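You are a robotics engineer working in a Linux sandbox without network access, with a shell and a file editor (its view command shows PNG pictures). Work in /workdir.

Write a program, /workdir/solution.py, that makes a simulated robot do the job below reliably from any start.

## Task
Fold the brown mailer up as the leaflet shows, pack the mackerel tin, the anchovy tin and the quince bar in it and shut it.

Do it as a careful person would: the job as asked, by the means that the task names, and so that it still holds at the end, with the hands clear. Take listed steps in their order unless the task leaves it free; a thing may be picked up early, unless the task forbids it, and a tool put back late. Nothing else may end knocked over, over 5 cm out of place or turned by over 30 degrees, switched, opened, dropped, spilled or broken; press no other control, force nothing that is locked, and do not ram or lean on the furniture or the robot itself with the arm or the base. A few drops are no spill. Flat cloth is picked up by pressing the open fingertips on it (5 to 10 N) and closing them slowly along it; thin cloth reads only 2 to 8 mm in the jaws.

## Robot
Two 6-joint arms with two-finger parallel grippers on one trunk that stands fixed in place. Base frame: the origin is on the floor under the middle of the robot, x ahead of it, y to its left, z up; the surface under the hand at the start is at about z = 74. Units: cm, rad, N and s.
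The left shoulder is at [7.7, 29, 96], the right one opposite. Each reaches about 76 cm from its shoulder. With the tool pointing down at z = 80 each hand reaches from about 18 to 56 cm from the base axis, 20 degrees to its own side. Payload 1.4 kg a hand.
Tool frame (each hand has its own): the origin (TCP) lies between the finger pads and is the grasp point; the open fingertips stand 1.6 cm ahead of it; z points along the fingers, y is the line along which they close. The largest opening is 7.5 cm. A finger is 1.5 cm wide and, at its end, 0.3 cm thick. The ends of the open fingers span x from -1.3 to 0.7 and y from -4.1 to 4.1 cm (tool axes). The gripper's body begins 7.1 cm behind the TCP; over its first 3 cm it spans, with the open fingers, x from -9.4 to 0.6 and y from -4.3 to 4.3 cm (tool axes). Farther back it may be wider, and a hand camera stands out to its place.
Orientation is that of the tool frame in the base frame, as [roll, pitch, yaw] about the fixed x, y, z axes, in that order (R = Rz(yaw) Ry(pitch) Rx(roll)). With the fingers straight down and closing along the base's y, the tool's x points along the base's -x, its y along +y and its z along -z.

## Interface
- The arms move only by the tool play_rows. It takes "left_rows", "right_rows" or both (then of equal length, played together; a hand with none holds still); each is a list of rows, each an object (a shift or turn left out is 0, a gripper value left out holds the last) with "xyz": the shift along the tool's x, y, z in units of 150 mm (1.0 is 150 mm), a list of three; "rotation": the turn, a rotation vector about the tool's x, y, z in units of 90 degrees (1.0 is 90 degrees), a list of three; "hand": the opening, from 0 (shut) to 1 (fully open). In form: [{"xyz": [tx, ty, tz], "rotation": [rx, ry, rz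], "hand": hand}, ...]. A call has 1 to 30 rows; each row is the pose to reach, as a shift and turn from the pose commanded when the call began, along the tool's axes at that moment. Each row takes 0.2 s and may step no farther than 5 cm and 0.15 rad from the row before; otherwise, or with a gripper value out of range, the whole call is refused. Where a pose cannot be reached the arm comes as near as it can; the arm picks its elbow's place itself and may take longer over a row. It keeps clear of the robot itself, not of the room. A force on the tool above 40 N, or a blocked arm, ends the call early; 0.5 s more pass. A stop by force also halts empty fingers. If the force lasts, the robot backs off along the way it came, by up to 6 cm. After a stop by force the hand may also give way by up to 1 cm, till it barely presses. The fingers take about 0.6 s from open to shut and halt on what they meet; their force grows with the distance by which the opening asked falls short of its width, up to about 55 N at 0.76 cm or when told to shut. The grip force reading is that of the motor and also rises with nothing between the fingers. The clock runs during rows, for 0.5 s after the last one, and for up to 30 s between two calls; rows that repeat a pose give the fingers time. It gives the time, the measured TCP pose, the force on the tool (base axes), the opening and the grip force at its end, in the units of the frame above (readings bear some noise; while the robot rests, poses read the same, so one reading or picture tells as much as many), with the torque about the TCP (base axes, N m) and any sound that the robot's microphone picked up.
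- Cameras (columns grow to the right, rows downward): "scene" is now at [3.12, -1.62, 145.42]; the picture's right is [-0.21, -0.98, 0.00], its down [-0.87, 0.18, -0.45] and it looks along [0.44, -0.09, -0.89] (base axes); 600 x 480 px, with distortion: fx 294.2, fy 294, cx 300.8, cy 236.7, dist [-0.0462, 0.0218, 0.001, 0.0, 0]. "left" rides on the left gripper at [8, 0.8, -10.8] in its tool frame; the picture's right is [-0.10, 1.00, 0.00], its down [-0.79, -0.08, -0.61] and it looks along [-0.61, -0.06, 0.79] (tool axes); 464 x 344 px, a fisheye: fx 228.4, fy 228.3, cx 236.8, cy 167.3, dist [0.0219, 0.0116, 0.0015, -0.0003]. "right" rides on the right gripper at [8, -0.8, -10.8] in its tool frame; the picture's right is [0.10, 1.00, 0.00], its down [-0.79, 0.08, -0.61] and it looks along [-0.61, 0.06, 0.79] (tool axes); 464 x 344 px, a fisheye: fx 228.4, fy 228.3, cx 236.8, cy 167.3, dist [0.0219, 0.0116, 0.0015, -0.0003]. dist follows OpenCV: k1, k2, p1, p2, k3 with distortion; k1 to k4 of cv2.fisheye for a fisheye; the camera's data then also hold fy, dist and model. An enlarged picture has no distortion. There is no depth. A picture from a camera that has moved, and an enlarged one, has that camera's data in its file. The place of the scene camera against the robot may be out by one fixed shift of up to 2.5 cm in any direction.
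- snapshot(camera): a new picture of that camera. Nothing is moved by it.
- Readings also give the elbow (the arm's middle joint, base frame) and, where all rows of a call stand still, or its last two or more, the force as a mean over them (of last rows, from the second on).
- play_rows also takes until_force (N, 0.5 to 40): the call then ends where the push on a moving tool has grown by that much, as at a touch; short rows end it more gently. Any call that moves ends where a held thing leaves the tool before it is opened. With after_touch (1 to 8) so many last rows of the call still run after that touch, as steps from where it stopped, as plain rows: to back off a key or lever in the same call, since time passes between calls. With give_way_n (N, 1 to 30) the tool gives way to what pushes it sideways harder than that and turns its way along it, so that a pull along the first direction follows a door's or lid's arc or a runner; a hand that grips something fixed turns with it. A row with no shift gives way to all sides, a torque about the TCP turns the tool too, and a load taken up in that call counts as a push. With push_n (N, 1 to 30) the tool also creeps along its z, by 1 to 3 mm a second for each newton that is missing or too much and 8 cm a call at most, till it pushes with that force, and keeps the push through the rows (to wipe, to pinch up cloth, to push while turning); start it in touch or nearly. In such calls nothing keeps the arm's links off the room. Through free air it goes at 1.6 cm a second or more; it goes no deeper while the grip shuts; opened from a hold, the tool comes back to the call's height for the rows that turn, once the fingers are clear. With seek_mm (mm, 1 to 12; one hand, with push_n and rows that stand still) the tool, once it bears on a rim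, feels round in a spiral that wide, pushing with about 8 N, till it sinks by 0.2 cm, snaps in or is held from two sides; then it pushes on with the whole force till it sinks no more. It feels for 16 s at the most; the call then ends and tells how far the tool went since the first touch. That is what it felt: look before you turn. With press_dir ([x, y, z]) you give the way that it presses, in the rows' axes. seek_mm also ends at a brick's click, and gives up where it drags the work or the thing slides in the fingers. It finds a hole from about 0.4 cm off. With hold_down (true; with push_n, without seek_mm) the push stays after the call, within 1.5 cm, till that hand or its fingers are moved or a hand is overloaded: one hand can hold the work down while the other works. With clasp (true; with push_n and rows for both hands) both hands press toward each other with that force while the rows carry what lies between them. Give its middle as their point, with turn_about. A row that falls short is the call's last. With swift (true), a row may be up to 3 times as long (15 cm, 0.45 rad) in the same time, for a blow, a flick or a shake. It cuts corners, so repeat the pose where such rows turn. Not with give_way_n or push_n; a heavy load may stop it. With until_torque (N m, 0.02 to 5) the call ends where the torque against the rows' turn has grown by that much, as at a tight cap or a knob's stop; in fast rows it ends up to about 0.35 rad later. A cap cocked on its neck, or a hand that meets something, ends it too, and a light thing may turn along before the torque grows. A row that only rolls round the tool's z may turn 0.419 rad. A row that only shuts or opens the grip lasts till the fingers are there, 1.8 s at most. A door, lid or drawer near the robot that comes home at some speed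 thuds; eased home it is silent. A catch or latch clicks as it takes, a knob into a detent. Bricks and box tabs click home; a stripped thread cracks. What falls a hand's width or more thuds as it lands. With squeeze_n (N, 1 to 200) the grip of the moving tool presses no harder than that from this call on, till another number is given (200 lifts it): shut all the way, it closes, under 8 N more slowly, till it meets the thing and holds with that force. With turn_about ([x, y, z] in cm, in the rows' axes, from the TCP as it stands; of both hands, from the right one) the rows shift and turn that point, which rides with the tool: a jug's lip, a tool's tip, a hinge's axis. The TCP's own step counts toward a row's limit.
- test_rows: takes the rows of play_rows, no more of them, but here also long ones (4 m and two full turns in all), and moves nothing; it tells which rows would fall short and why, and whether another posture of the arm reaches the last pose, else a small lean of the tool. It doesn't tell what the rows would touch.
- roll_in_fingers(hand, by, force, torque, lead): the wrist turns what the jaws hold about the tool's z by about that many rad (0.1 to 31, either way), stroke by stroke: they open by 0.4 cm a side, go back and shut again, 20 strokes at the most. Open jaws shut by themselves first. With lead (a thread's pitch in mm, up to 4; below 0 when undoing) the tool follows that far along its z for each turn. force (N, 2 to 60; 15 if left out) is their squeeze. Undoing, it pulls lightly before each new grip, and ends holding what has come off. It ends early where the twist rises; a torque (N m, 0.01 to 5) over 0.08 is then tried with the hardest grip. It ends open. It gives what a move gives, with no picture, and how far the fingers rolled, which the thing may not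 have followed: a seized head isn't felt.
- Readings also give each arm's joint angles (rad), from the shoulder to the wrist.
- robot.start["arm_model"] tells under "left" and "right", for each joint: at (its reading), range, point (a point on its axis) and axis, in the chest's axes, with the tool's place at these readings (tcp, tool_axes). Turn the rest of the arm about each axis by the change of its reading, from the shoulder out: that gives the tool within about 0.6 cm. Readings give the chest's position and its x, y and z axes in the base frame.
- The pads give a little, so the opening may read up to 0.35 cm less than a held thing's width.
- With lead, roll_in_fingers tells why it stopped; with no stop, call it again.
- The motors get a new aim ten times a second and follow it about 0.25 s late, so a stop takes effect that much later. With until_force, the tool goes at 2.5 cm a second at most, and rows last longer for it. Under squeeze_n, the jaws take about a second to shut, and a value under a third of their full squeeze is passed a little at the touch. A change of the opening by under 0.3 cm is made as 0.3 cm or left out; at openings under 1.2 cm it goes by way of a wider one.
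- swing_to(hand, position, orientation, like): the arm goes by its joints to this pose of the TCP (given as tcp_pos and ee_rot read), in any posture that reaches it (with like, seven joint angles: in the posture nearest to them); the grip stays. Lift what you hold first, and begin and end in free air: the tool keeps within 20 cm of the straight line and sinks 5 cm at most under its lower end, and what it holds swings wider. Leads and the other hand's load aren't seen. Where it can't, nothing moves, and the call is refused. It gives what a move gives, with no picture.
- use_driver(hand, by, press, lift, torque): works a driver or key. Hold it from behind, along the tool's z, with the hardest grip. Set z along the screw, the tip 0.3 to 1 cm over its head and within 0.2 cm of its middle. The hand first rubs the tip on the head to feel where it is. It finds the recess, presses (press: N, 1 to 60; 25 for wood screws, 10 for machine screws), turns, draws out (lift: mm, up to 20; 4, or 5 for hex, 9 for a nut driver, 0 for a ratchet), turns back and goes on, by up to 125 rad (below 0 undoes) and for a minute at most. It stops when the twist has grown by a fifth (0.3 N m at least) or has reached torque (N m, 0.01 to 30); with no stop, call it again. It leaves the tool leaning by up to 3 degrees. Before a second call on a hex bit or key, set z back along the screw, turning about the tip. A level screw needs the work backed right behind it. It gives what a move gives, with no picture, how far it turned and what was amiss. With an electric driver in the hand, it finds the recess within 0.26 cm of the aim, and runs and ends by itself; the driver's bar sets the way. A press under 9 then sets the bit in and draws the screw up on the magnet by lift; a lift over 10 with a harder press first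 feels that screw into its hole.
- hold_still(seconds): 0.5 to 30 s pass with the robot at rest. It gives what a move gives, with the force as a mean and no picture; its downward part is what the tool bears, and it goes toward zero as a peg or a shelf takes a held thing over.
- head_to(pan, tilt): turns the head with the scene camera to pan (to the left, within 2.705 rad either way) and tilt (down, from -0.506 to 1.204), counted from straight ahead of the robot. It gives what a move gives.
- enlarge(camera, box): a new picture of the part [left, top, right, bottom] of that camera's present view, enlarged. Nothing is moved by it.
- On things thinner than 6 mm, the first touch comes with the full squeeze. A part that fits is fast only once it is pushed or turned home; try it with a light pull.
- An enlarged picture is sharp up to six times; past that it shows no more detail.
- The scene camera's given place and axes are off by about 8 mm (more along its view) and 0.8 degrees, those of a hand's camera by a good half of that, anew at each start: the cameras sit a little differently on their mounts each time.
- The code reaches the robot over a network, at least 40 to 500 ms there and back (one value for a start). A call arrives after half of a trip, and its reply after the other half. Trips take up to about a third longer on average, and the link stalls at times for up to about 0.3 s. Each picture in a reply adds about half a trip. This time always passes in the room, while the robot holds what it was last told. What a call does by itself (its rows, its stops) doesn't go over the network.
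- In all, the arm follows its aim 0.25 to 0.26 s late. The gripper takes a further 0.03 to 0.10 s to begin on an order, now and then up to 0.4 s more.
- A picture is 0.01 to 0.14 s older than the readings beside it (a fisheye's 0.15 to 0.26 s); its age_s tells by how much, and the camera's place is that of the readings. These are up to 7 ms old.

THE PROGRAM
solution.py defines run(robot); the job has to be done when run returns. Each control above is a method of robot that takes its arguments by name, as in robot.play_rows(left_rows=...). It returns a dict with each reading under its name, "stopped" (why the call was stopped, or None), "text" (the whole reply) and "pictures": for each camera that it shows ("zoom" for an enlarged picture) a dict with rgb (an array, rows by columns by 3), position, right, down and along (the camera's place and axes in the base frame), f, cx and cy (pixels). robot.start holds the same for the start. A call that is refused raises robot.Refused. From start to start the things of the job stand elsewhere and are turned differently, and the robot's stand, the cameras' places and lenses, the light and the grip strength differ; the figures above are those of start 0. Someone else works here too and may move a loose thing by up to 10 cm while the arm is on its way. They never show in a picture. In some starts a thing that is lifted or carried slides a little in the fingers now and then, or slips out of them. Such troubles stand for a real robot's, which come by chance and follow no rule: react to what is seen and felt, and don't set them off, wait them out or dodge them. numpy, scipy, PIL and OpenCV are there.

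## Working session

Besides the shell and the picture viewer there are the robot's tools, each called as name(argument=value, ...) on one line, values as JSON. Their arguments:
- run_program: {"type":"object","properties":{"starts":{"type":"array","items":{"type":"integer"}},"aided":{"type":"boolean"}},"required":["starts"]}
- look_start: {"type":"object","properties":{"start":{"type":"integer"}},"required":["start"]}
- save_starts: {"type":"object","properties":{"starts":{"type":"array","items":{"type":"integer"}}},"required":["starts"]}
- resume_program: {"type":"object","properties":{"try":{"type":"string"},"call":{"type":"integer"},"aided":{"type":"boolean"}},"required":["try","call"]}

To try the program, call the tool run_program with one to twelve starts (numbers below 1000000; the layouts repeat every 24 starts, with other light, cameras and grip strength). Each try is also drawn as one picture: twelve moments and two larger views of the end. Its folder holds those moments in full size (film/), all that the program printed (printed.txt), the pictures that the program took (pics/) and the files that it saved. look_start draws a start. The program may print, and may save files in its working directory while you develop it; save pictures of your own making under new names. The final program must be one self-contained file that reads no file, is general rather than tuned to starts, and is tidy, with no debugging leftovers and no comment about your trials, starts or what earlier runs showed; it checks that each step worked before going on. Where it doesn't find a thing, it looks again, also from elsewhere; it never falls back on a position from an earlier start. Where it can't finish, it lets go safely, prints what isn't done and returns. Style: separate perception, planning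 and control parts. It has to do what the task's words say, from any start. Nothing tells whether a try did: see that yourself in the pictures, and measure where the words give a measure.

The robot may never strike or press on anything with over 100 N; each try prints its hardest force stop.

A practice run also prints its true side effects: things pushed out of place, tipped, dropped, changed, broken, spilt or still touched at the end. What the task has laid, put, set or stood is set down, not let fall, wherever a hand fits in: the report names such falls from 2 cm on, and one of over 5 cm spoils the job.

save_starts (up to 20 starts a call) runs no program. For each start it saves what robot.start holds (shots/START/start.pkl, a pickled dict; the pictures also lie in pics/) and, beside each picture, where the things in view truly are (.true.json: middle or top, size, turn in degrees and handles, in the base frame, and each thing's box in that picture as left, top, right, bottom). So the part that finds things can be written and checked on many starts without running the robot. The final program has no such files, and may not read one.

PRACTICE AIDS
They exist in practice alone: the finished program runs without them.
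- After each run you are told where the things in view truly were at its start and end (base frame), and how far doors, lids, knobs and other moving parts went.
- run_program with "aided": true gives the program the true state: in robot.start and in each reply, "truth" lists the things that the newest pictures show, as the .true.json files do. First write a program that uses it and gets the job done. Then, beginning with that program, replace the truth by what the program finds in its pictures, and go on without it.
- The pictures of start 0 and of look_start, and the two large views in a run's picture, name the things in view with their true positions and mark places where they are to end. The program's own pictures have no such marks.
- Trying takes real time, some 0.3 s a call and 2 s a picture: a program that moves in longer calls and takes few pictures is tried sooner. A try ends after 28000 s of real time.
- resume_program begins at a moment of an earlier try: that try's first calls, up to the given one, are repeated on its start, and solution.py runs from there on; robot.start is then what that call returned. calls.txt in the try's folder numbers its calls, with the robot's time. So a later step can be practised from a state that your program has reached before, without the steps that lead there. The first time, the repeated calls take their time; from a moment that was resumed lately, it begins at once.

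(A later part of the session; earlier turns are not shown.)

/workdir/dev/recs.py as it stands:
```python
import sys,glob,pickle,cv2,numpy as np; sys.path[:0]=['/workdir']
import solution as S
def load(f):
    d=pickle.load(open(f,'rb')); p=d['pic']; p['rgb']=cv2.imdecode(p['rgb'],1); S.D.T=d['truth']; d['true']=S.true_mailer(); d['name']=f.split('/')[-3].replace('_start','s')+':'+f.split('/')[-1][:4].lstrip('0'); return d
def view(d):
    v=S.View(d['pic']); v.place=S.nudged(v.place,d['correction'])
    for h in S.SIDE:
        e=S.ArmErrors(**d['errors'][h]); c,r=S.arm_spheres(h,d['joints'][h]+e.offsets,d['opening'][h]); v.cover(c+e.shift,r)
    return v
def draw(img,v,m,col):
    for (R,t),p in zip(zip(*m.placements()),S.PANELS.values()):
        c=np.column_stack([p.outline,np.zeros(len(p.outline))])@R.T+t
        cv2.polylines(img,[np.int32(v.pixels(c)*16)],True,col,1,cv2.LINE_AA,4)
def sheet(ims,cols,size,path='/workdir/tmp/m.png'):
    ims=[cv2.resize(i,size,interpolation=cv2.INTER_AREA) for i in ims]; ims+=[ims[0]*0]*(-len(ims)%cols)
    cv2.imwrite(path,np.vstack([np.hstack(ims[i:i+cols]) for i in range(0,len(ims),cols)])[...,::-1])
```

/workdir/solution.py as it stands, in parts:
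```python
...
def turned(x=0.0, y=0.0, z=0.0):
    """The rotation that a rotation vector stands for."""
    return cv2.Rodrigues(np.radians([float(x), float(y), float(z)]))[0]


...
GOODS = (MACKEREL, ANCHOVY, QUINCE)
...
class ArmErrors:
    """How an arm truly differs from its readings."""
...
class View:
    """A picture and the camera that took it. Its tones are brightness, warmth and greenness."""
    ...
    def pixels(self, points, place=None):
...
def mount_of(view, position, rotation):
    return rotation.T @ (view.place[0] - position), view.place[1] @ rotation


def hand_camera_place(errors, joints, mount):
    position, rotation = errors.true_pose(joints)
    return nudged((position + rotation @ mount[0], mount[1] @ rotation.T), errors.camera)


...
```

```bash
cd /workdir
dev/lg 089_start35 355 390 | cut -c1-150; echo; dev/lg 089_start39 440 466 | cut -c1-170
```

```text
355 into_box4 |l 2.7,-0.6,9.4 d-0.1,-0.2,-1.0 w5.47
   good a None err 1.2,-0.2,0.0
== pack the quince bar (call 358, 670s)
   good q None None
362 approach0 |r 37.3,2.9,9.9 d-0.1,0.4,0.5
   good q right err -0.1,-0.4,-3.0
   good q right err -0.0,-0.4,-3.0
369 carry0 q:43.8,-38.3,2.0,-13 |r 37.8,5.4,1.6 d-0.1,-0.9,-0.8 w4.48
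370 carry1 q:40.0,-18.0,1.3,-7 |r 17.8,-0.7,2.2 w4.38
372 into_box0 box 45.0,14.6,-97 m:45.2,18.4,1.3,172 a:44.7,11.7,1.2,172 q:43.1,2.2,7.4,-7 |r 12.3,-0.6,8.5 d0.8,-0.1,0.1 w4.38
373 into_box1 box 45.7,15.8,-96 m:45.8,19.5,1.3,173 a:45.5,12.9,1.2,173 q:44.1,3.4,7.0,-6 t9 |r 12.5,-0.4,7.7 d-0.3,0.4,2.3 w4.42
374 into_box2 box 46.5,16.8,-95 m:46.5,20.4,1.3,174 a:46.3,13.7,1.2,174 q:45.1,4.2,6.6,-5 t20 |r 12.7,-0.4,6.7 d-1.1,0.9,4.1 w4.67
375 into_box3 box 46.7,17.2,-95 q:45.0,4.5,0.9,-5 |r 14.1,-1.2,6.7 d-0.1,0.3,1.1 w5.25
376 into_box4 |r 14.5,-2.5,11.6 d0.3,0.3,-0.8 w5.25
   good q None err -1.2,0.6,-11.0
   good q left err -0.1,-0.2,1.0
   good q left err 0.3,-0.1,-3.0
384 straddle0 |l 13.0,-0.0,2.2 d0.1,0.2,0.6
   good q left err -0.0,-0.0,1.0
387 grasp1 box 46.7,16.8,-95 |l 12.2,-0.5,0.6 w5.7
!! Trying to pack the quince bar: the left fingers stand 5.41 cm apart, which does not fit the quince bar.
   good q None err -1.2,0.4,-11.0

443 crease_flap3 |l -0.8,-8.8,9.4 d0.7,0.9,0.8
448 crease_flap4 |l -0.5,-6.0,9.3 d0.9,3.3,1.7
450 crease_flap5 |l 0.1,-5.1,9.3 d1.5,3.6,2.7
451 crease_flap6 |l -1.7,-9.7,10.2 d-0.2,-0.1,-0.7
452 crease_flap7 box 46.7,-0.9,-62 z0.5 t3 B=89 Ld=66 Tk=-2 m:44.6,2.3,2.0,-157 t3 a:48.1,-3.8,1.5,28 t3 q:45.6,1.9,3.8,30 t3 |r 6.1,2.7,6.5 w0.51 |l -3.7,-7.7,17.6
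454 tuck_flap0 box 50.4,-1.1,-53 m:47.9,1.7,1.5,-148 a:52.2,-3.8,1.3,36 q:48.8,1.5,3.4,39 |l -5.2,-10.2,14.4 |r 5.7,2.5,6.3 d0.6,-0.0,-0.2 w0.49
455 tuck_flap1 |l -7.5,-10.3,10.2 d-2.4,-0.4,-2.7 |r 5.6,2.4,6.2 d0.7,-0.1,-0.2 w0.49
456 tuck_flap2 |l -7.5,-10.3,9.7 d-2.5,-0.6,-2.2 |r 5.6,2.5,6.1 d0.7,0.1,-0.4 w0.49
457 tuck_flap3 box 51.1,-1.2,-54 m:48.6,1.7,1.3,-149 a:52.9,-3.8,1.2,36 q:49.5,1.5,3.2,38 |l -7.3,-10.4,9.5 d-2.2,-0.8,-1.6 |r 5.5,2.4,5.9 d0.9,0.2,-0.5 w0.51
458 tuck_flap4 box 51.5,-1.4,-54 Tk=-5 |l -7.1,-9.5,9.2 d-1.7,-0.6,-1.2 |r 5.4,2.3,5.9 d1.3,0.4,-0.6 w0.51
459 tuck_flap5 box 52.0,-1.6,-55 m:49.8,1.4,1.3,-150 a:54.0,-4.2,1.2,35 q:50.6,1.2,3.2,37 |l -6.6,-8.3,9.0 d-1.1,-0.2,-0.8 |r 5.4,2.2,5.8 d1.8,0.6,-0.6 w0.52
460 tuck_flap6 box 52.0,-1.7,-57 Ld=78 Tk=-11 |l -6.6,-8.9,5.7 d-1.2,0.1,-0.8 |r 5.4,2.3,5.4 d1.9,0.5,-1.1 w0.47
461 press_lid_home0 box 51.7,-1.7,-57 Tk=-4 |l -6.2,-6.6,12.7 |r 5.5,2.6,5.6 d1.8,0.5,-0.9 w0.47
462 press_lid_home1 |l -5.5,1.3,9.4 d0.2,-0.2,0.5
463 press_lid_home2 |l -5.8,1.0,7.7 d-0.1,-0.4,0.5
464 press_lid_home3 box 52.0,-1.5,-54 B=91 Ld=88 rw=103 |r 12.9,0.1,6.5 w1.47 |l -6.3,1.3,6.6 d-0.7,-0.0,-0.5
!! Trying to shut the lid: the right hand cannot reach [ 50.9 -15.8  87.3].
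!! While backing off: the right hand cannot reach [ 52.7 -25.   85.4]
!! While backing off: the right hand cannot reach [ 54.7 -35.   89.4]
   seen Tk=17 rw=172
```

```bash
cd /workdir && dev/lg 089_start39 428 447 | cut -c1-150; grep -E "crease_flap[0-3]" runs/089_start39/log.txt; for r in 088_start24 088_start27 088_start30 089_start36 089_start43 089_start45 089_start52; do grep -E "lower_lid1|crease_flap[1-5]" runs/$r/log.txt | sed -E 's/^[0-9]+ [a-z_]+//; s/ [maq]:[-0-9.,]+//g; s/ +/ /g' | tr '\n' ';' | cut -c1-330; echo; done
```

```text
428 rest0 Ld=54 |l -42.7,-9.6,19.7
   side view 56.1,7.5
429 retake_lid0 box 42.0,-1.0,-81 Ld=66 m:41.1,2.7,1.3,-176 a:42.3,-4.1,1.2,8 q:41.8,2.1,3.2,11 |l -12.8,-0.6,2.9
430 retake_lid1 rw=113 |r 9.1,-4.1,9.1 d0.5,-0.4,0.1 w5.98
431 retake_lid2 box 43.9,-0.9,-73 rw=172 m:42.5,2.6,1.4,-168 a:44.8,-4.0,1.2,17 q:43.3,2.2,3.2,19 |r 4.2,-3.6,11.0 d0.6,-0.4,0.2 w0.59 |l -12.2,0.2,3.
432 retake_lid3 Ld=71 Tk=-2 |l -17.0,-0.2,13.2 |r 5.9,2.9,5.8 d0.4,-0.6,-0.6 w0.55
433 lower_lid0 box 44.2,-0.8,-73 B=88 |l -22.3,-3.7,17.2
434 lower_lid1 B=91 Ld=77 Tk=4 |r 4.7,-2.8,7.8 w0.53
437 crease_flap1 |l -1.8,-10.0,10.1 d-0.4,-0.4,-0.2
438 crease_flap2 Tk=8 |l -1.5,-10.0,9.7
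443 crease_flap3 |l -0.8,-8.8,9.4 d0.7,0.9,0.8
394 crease_flap0 |l -1.3,-8.9,13.5 
395 crease_flap1 |l -1.4,-9.9,10.3 
396 crease_flap2 Tk=14 |l -1.7,-10.7,9.0 d-0.5,-1.0,-0.5 
397 crease_flap3 Tk=19 |l -1.3,-10.0,8.6 
436 crease_flap0 |l -1.7,-9.0,13.5 
437 crease_flap1 |l -1.8,-10.0,10.1 d-0.4,-0.4,-0.2 
438 crease_flap2 Tk=8 |l -1.5,-10.0,9.7 
443 crease_flap3 |l -0.8,-8.8,9.4 d0.7,0.9,0.8 
1 Ld=76 |r 6.5,0.5,7.2 d0.2,0.0,-0.6 w0.57 ;1 |l -1.9,-9.9,10.5 ;2 Tk=16 |l -2.1,-10.7,9.0 d-0.6,-0.9,-0.4 ;3 Tk=27 |l -2.1,-10.6,8.0 d-0.6,-0.9,-0.5 ;4 Tk=39 |l -2.0,-10.2,7.1 d-0.5,-0.7,-0.5 ;5 Tk=52 |l -2.1,-9.6,6.2 d-0.5,-0.7,-0.4 ;

1 Ld=75 |r 6.3,0.6,7.3 w0.64 ;1 Tk=3 |l -1.5,-9.4,10.7 ;2 Tk=21 |l -2.0,-10.4,9.2 d-0.4,-0.8,-0.2 ;3 Tk=38 |l -2.4,-10.8,7.6 d-0.8,-1.2,-0.9 ;4 Tk=50 |l -2.4,-10.2,6.6 d-0.8,-1.0,-0.9 ;5 Tk=65 |l -2.4,-9.2,5.6 d-0.8,-0.6,-1.0 ;

1 Ld=76 |r 7.1,0.6,7.2 d0.2,-0.2,-0.6 w0.6 ;1 Tk=3 |l -0.9,-9.8,10.7 ;2 Tk=20 |l -1.4,-10.8,9.2 d-0.4,-1.0,-0.2 ;3 Tk=34 |l -1.9,-11.0,7.8 d-1.0,-1.2,-0.7 ;4 Tk=46 |l -1.9,-10.4,6.8 d-1.0,-0.9,-0.7 ;5 box 42.1,0.7,-83 Tk=61 |l -1.8,-9.4,5.8 d-1.0,-0.6,-0.8 ;

1 Ld=76 |r 6.7,0.8,7.2 d0.3,0.1,-0.6 w0.57 ;1 |l -1.6,-9.8,10.4 ;2 Tk=18 |l -2.0,-10.6,9.1 d-0.5,-1.0,-0.3 ;3 Tk=31 |l -2.2,-10.8,7.8 d-0.7,-1.2,-0.7 ;4 Tk=42 |l -2.3,-10.3,6.8 d-0.8,-1.1,-0.7 ;5 Tk=56 |l -2.3,-9.5,5.8 d-0.8,-0.9,-0.8 ;

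1 Ld=77 |r 6.8,0.6,7.1 d0.5,-0.0,-0.7 w0.57 ;1 |l -1.5,-10.0,10.4 ;2 Tk=15 |l -1.7,-10.7,9.0 d-0.4,-0.8,-0.4 ;3 Tk=26 |l -1.8,-10.5,8.1 d-0.5,-0.7,-0.4 ;4 Tk=38 |l -1.6,-10.1,7.2 d-0.3,-0.6,-0.4 ;5 Tk=52 |l -1.6,-9.4,6.3 d-0.4,-0.6,-0.3 ;

1 Ld=76 |r 6.2,0.9,7.1 d0.4,0.0,-0.7 w0.59 ;1 |l -1.9,-9.6,10.4 ;2 Tk=15 |l -2.1,-10.3,9.2 d-0.3,-0.8,-0.2 ;3 Tk=26 |l -2.0,-10.1,8.4 d-0.2,-0.6,-0.2 ;4 Tk=42 |l -2.1,-9.7,7.2 d-0.3,-0.6,-0.4 ;5 Tk=57 |l -2.0,-9.0,6.3 d-0.2,-0.5,-0.3 ;

1 Ld=76 |r 6.8,0.8,7.0 d0.6,0.2,-0.8 w0.57 ;1 |l -1.6,-9.8,10.6 ;2 Tk=16 |l -1.9,-10.6,9.1 d-0.5,-0.8,-0.3 ;3 Tk=26 |l -1.8,-10.3,8.4 d-0.3,-0.6,-0.1 ;4 Tk=39 |l -1.7,-9.9,7.4 ;5 Tk=54 |l -1.7,-9.2,6.4 ;
```

```bash
cd /workdir && dev/lg 089_start39 390 427 | sed -E 's/ [maq]:[-0-9.,]+( t[0-9]+)?//g' | cut -c1-130; grep "cal " runs/089_start39/log.txt
```

```text
392 lower_lid1 Ld=77 |r 6.9,0.8,7.2 d0.5,0.2,-0.6 w0.53
396 crease_flap2 Tk=14 |l -1.7,-10.7,9.0 d-0.5,-1.0,-0.5
397 crease_flap3 Tk=19 |l -1.3,-10.0,8.6
398 crease_flap4 Tk=29 |l -0.8,-9.3,8.1 d0.4,0.0,0.5
400 crease_flap5 Tk=12 |l 0.0,-5.2,9.1 d1.3,3.5,2.5
402 crease_flap7 box 42.4,0.3,-83 Ld=52 |r 6.9,6.4,5.6 d0.7,-0.1,-0.9 w0.55 |l -1.1,-5.8,17.9
406 tuck_flap0 Tk=24 |l -1.0,-7.2,14.9 d0.3,0.4,0.6 |r 7.0,6.1,5.3 d0.7,-0.4,-1.1 w0.56
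409 tuck_flap1 Ld=58 Tk=27 |l -1.0,-6.2,13.6 d0.3,1.3,0.7 |r 7.0,5.8,5.0 d0.7,-0.7,-1.5 w0.6
411 tuck_flap2 Tk=15 |l -0.6,-4.5,13.6 d0.7,2.6,1.7 |r 7.0,5.7,4.9 d0.7,-0.8,-1.5 w0.61
412 tuck_flap3 Tk=12 |l -0.6,-3.3,13.1 d0.7,3.3,2.1 |r 7.0,5.7,4.9 d0.7,-0.9,-1.5 w0.61
413 tuck_flap4 |l -0.9,-2.1,12.6 d0.4,3.7,2.2 |r 6.9,5.6,4.9 d0.6,-0.9,-1.5 w0.61
414 tuck_flap5 Tk=17 |l -1.3,-1.1,12.4 d-0.0,3.4,2.6 |r 6.9,5.6,5.0 d0.6,-1.0,-1.5 w0.6
415 tuck_flap6 box 42.1,0.4,-83 Ld=76 Tk=12 |l -1.3,-1.7,9.1 d-0.1,3.3,2.5 |r 6.8,6.0,5.1 d0.4,-0.8,-1.4 w0.59
416 press_lid_home0 box 41.8,0.5,-83 |l -2.3,-2.7,12.6 |r 6.9,6.5,5.6 d0.4,-0.6,-0.9 w0.55
419 press_lid_home3 rw=103 |r 15.6,6.9,5.8 d0.3,-0.3,-0.6 w1.53 |l -3.0,5.1,7.1
421 press_lid_home5 Ld=88 Tk=8 |r 6.2,-3.0,6.7 d0.8,-0.1,0.1 |l -2.8,5.0,6.9
422 press_lid_home6 |l -6.0,4.9,11.8 d0.2,-0.3,-0.8
423 press_lid_home7 Ld=62 |r 8.9,-3.1,11.8 d0.1,-0.2,-0.8
424 rest0 |l -42.8,-9.2,19.5 d0.2,0.4,-0.5 |r 40.2,-20.0,20.0
   seen Ld=52 Tk=24
   cal 40.00,6.00,-93.74 39.90,6.10,-94.00 0.2,-0.3,-0.3,0.8,1.1,5.1 0.0,0.3,-0.2 0.2,-0.1,0.0,-2.0,0.6,-0.3 -0.8,-0.4,0.1 -0.4,0.1,0.9,0.1,0.9,0.2
```

```bash
cd /workdir
for s in 41 44 53 46; do echo "--- $s"; grep -E "good|carry1|set_down1|slide[0-9]|^== pack" runs/089_start$s/log.txt | head -22 | sed -E 's/\|.*//; s/ +/ /g' | tr '\n' ';' | cut -c1-800; echo; done; cat > tmp/h3.py <<'E'
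from recs import *
from solution import *
ims=[]
for a in sys.argv[1:]:
    s,n=a.split(':'); f=[f for f in sorted(glob.glob(f'runs/089_start{s}/rec/*_good.pkl')) if int(f[-13:-9])>=int(n)][0]
    d=load(f); g=[x for x in GOODS if x.name==d['good']][0]; h=d['hand']
    if h: v=View(d['pic']); mount=mount_of(v,*d['read'][h]); v.place=hand_camera_place(ArmErrors(**d['errors'][h]),d['joints'][h],mount)
    else: v=view(d)
    im=np.ascontiguousarray(d['pic']['rgb']); t=d['truth'].get(g.name)
    for p,c in ((d['found'],(255,0,0)),(t and [*t['centre'][:2],t['yaw']],(0,255,0))):
        if p is None: continue
        o=np.array([(1,1,0),(-1,1,0),(-1,-1,0),(1,-1,0)])*(g.length/2,g.width/2,0)@turned(z=p[2]).T+(p[0],p[1],74+g.height)
        cv2.polylines(im,[np.int32(v.pixels(o))],True,c,2)
    cv2.putText(im,d['name'],(10,25),0,.8,(255,255,0),2); ims.append(im)
sheet(ims,3,(400,310))
E
./py tmp/h3.py 41:60 44:60 53:316; ls runs/089_start41/pics | head -5
```

```text
--- 41
 good m None err -0.1,-1.0,-4.0; good a left err -0.0,-0.2,4.0; good a left err 0.1,-0.1,4.0;76 carry1 a:47.8,41.8,2.8,13 ;78 set_down1 ; good m None err -0.1,-1.0,-4.0; good a None err 0.2,-0.9,-2.0; good m None err -0.1,-1.0,-4.0; good a None err 0.2,-0.9,-2.0; good m None err -0.1,-1.0,-4.0; good a None err 0.2,-0.9,-2.0; good m None err -0.1,-1.0,-4.0; good a None err 0.2,-0.9,-2.0;== pack the mackerel tin (call 265, 538s); good m None None; good m None err -36.9,38.5,46.0; good m left err -22.9,39.2,64.0; good m None None; good m None err -36.9,38.8,58.0; good m None None; good m None err -36.9,38.9,58.0; good m None None;

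--- 44
 good a left err -0.8,0.1,2.0; good a left err -0.5,0.1,2.0;76 carry1 a:39.9,45.0,4.9,24 ;78 set_down1 ; good m None err 31.0,33.3,-49.0; good a None err 1.1,0.6,-2.0; good q right err 0.5,-1.3,1.0; good q right err 0.8,-2.0,1.0;96 carry1 q:49.7,-38.0,1.9,-12 ;98 set_down1 ; good m None err 31.0,33.3,-49.0; good a None err 1.1,0.6,-2.0; good m None err 31.0,33.3,-49.0; good a None err 1.1,0.6,2.0; good m None err 27.6,30.9,41.0; good a None err 1.1,0.6,2.0; good m None err 31.0,33.3,-49.0; good a None err 1.1,0.6,-2.0;== pack the mackerel tin (call 292, 564s); good m None None; good m None err 31.0,33.3,-49.0;295 slide0 ;

--- 53
 good m None err -0.2,0.7,2.0; good a None err -0.2,0.7,-1.0; good q None err 0.5,0.8,-1.0; good a left err -0.2,0.8,-3.0; good a left err -0.1,0.7,-3.0;76 carry1 a:48.1,40.5,2.8,17 ;78 set_down1 ; good m None err -0.2,0.7,2.0; good q None err 0.7,0.8,-1.0; good m left err -0.1,0.5,0.0; good m left err 0.2,-1.6,0.0; good m left err -0.2,0.1,0.0; good m left err 0.5,-1.6,0.0;101 carry1 m:38.3,48.9,4.4,32 ;103 set_down1 ; good q None err 0.7,0.8,-1.0; good q None err 0.5,0.8,-1.0; good q None err 0.5,0.8,-1.0; good q None err 0.5,0.8,-1.0; good q None err 0.5,0.8,-1.0;== pack the mackerel tin (call 306, 551s); good m None None;

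--- 46
 good q right err -0.1,-0.6,2.0; good q right err -0.1,-0.5,2.0;76 carry1 q:38.7,-41.0,2.7,-21 ;78 set_down1 ; good m left err 0.1,-0.5,3.0; good m left err 0.6,-1.9,-1.0;96 carry1 m:50.2,38.4,1.9,-172 ;98 set_down1 ; good m left err 0.2,0.1,-9.0; good m left err 0.2,0.3,1.0;116 carry1 m:50.1,38.9,2.3,-163 ;118 set_down1 ; good m left err 0.2,0.2,4.0; good m left err 0.2,0.5,4.0;136 carry1 m:50.1,38.5,4.3,-171 ;138 set_down1 ; good m left err 0.2,-0.0,-9.0; good m left err 0.2,0.1,1.0;156 carry1 m:50.3,38.8,2.4,-163 ;158 set_down1 ; good m left err 0.1,0.2,3.0; good m left err 0.2,0.4,5.0;

000_left.json
000_left.png
000_right.json
000_right.png
000_scene.json
```

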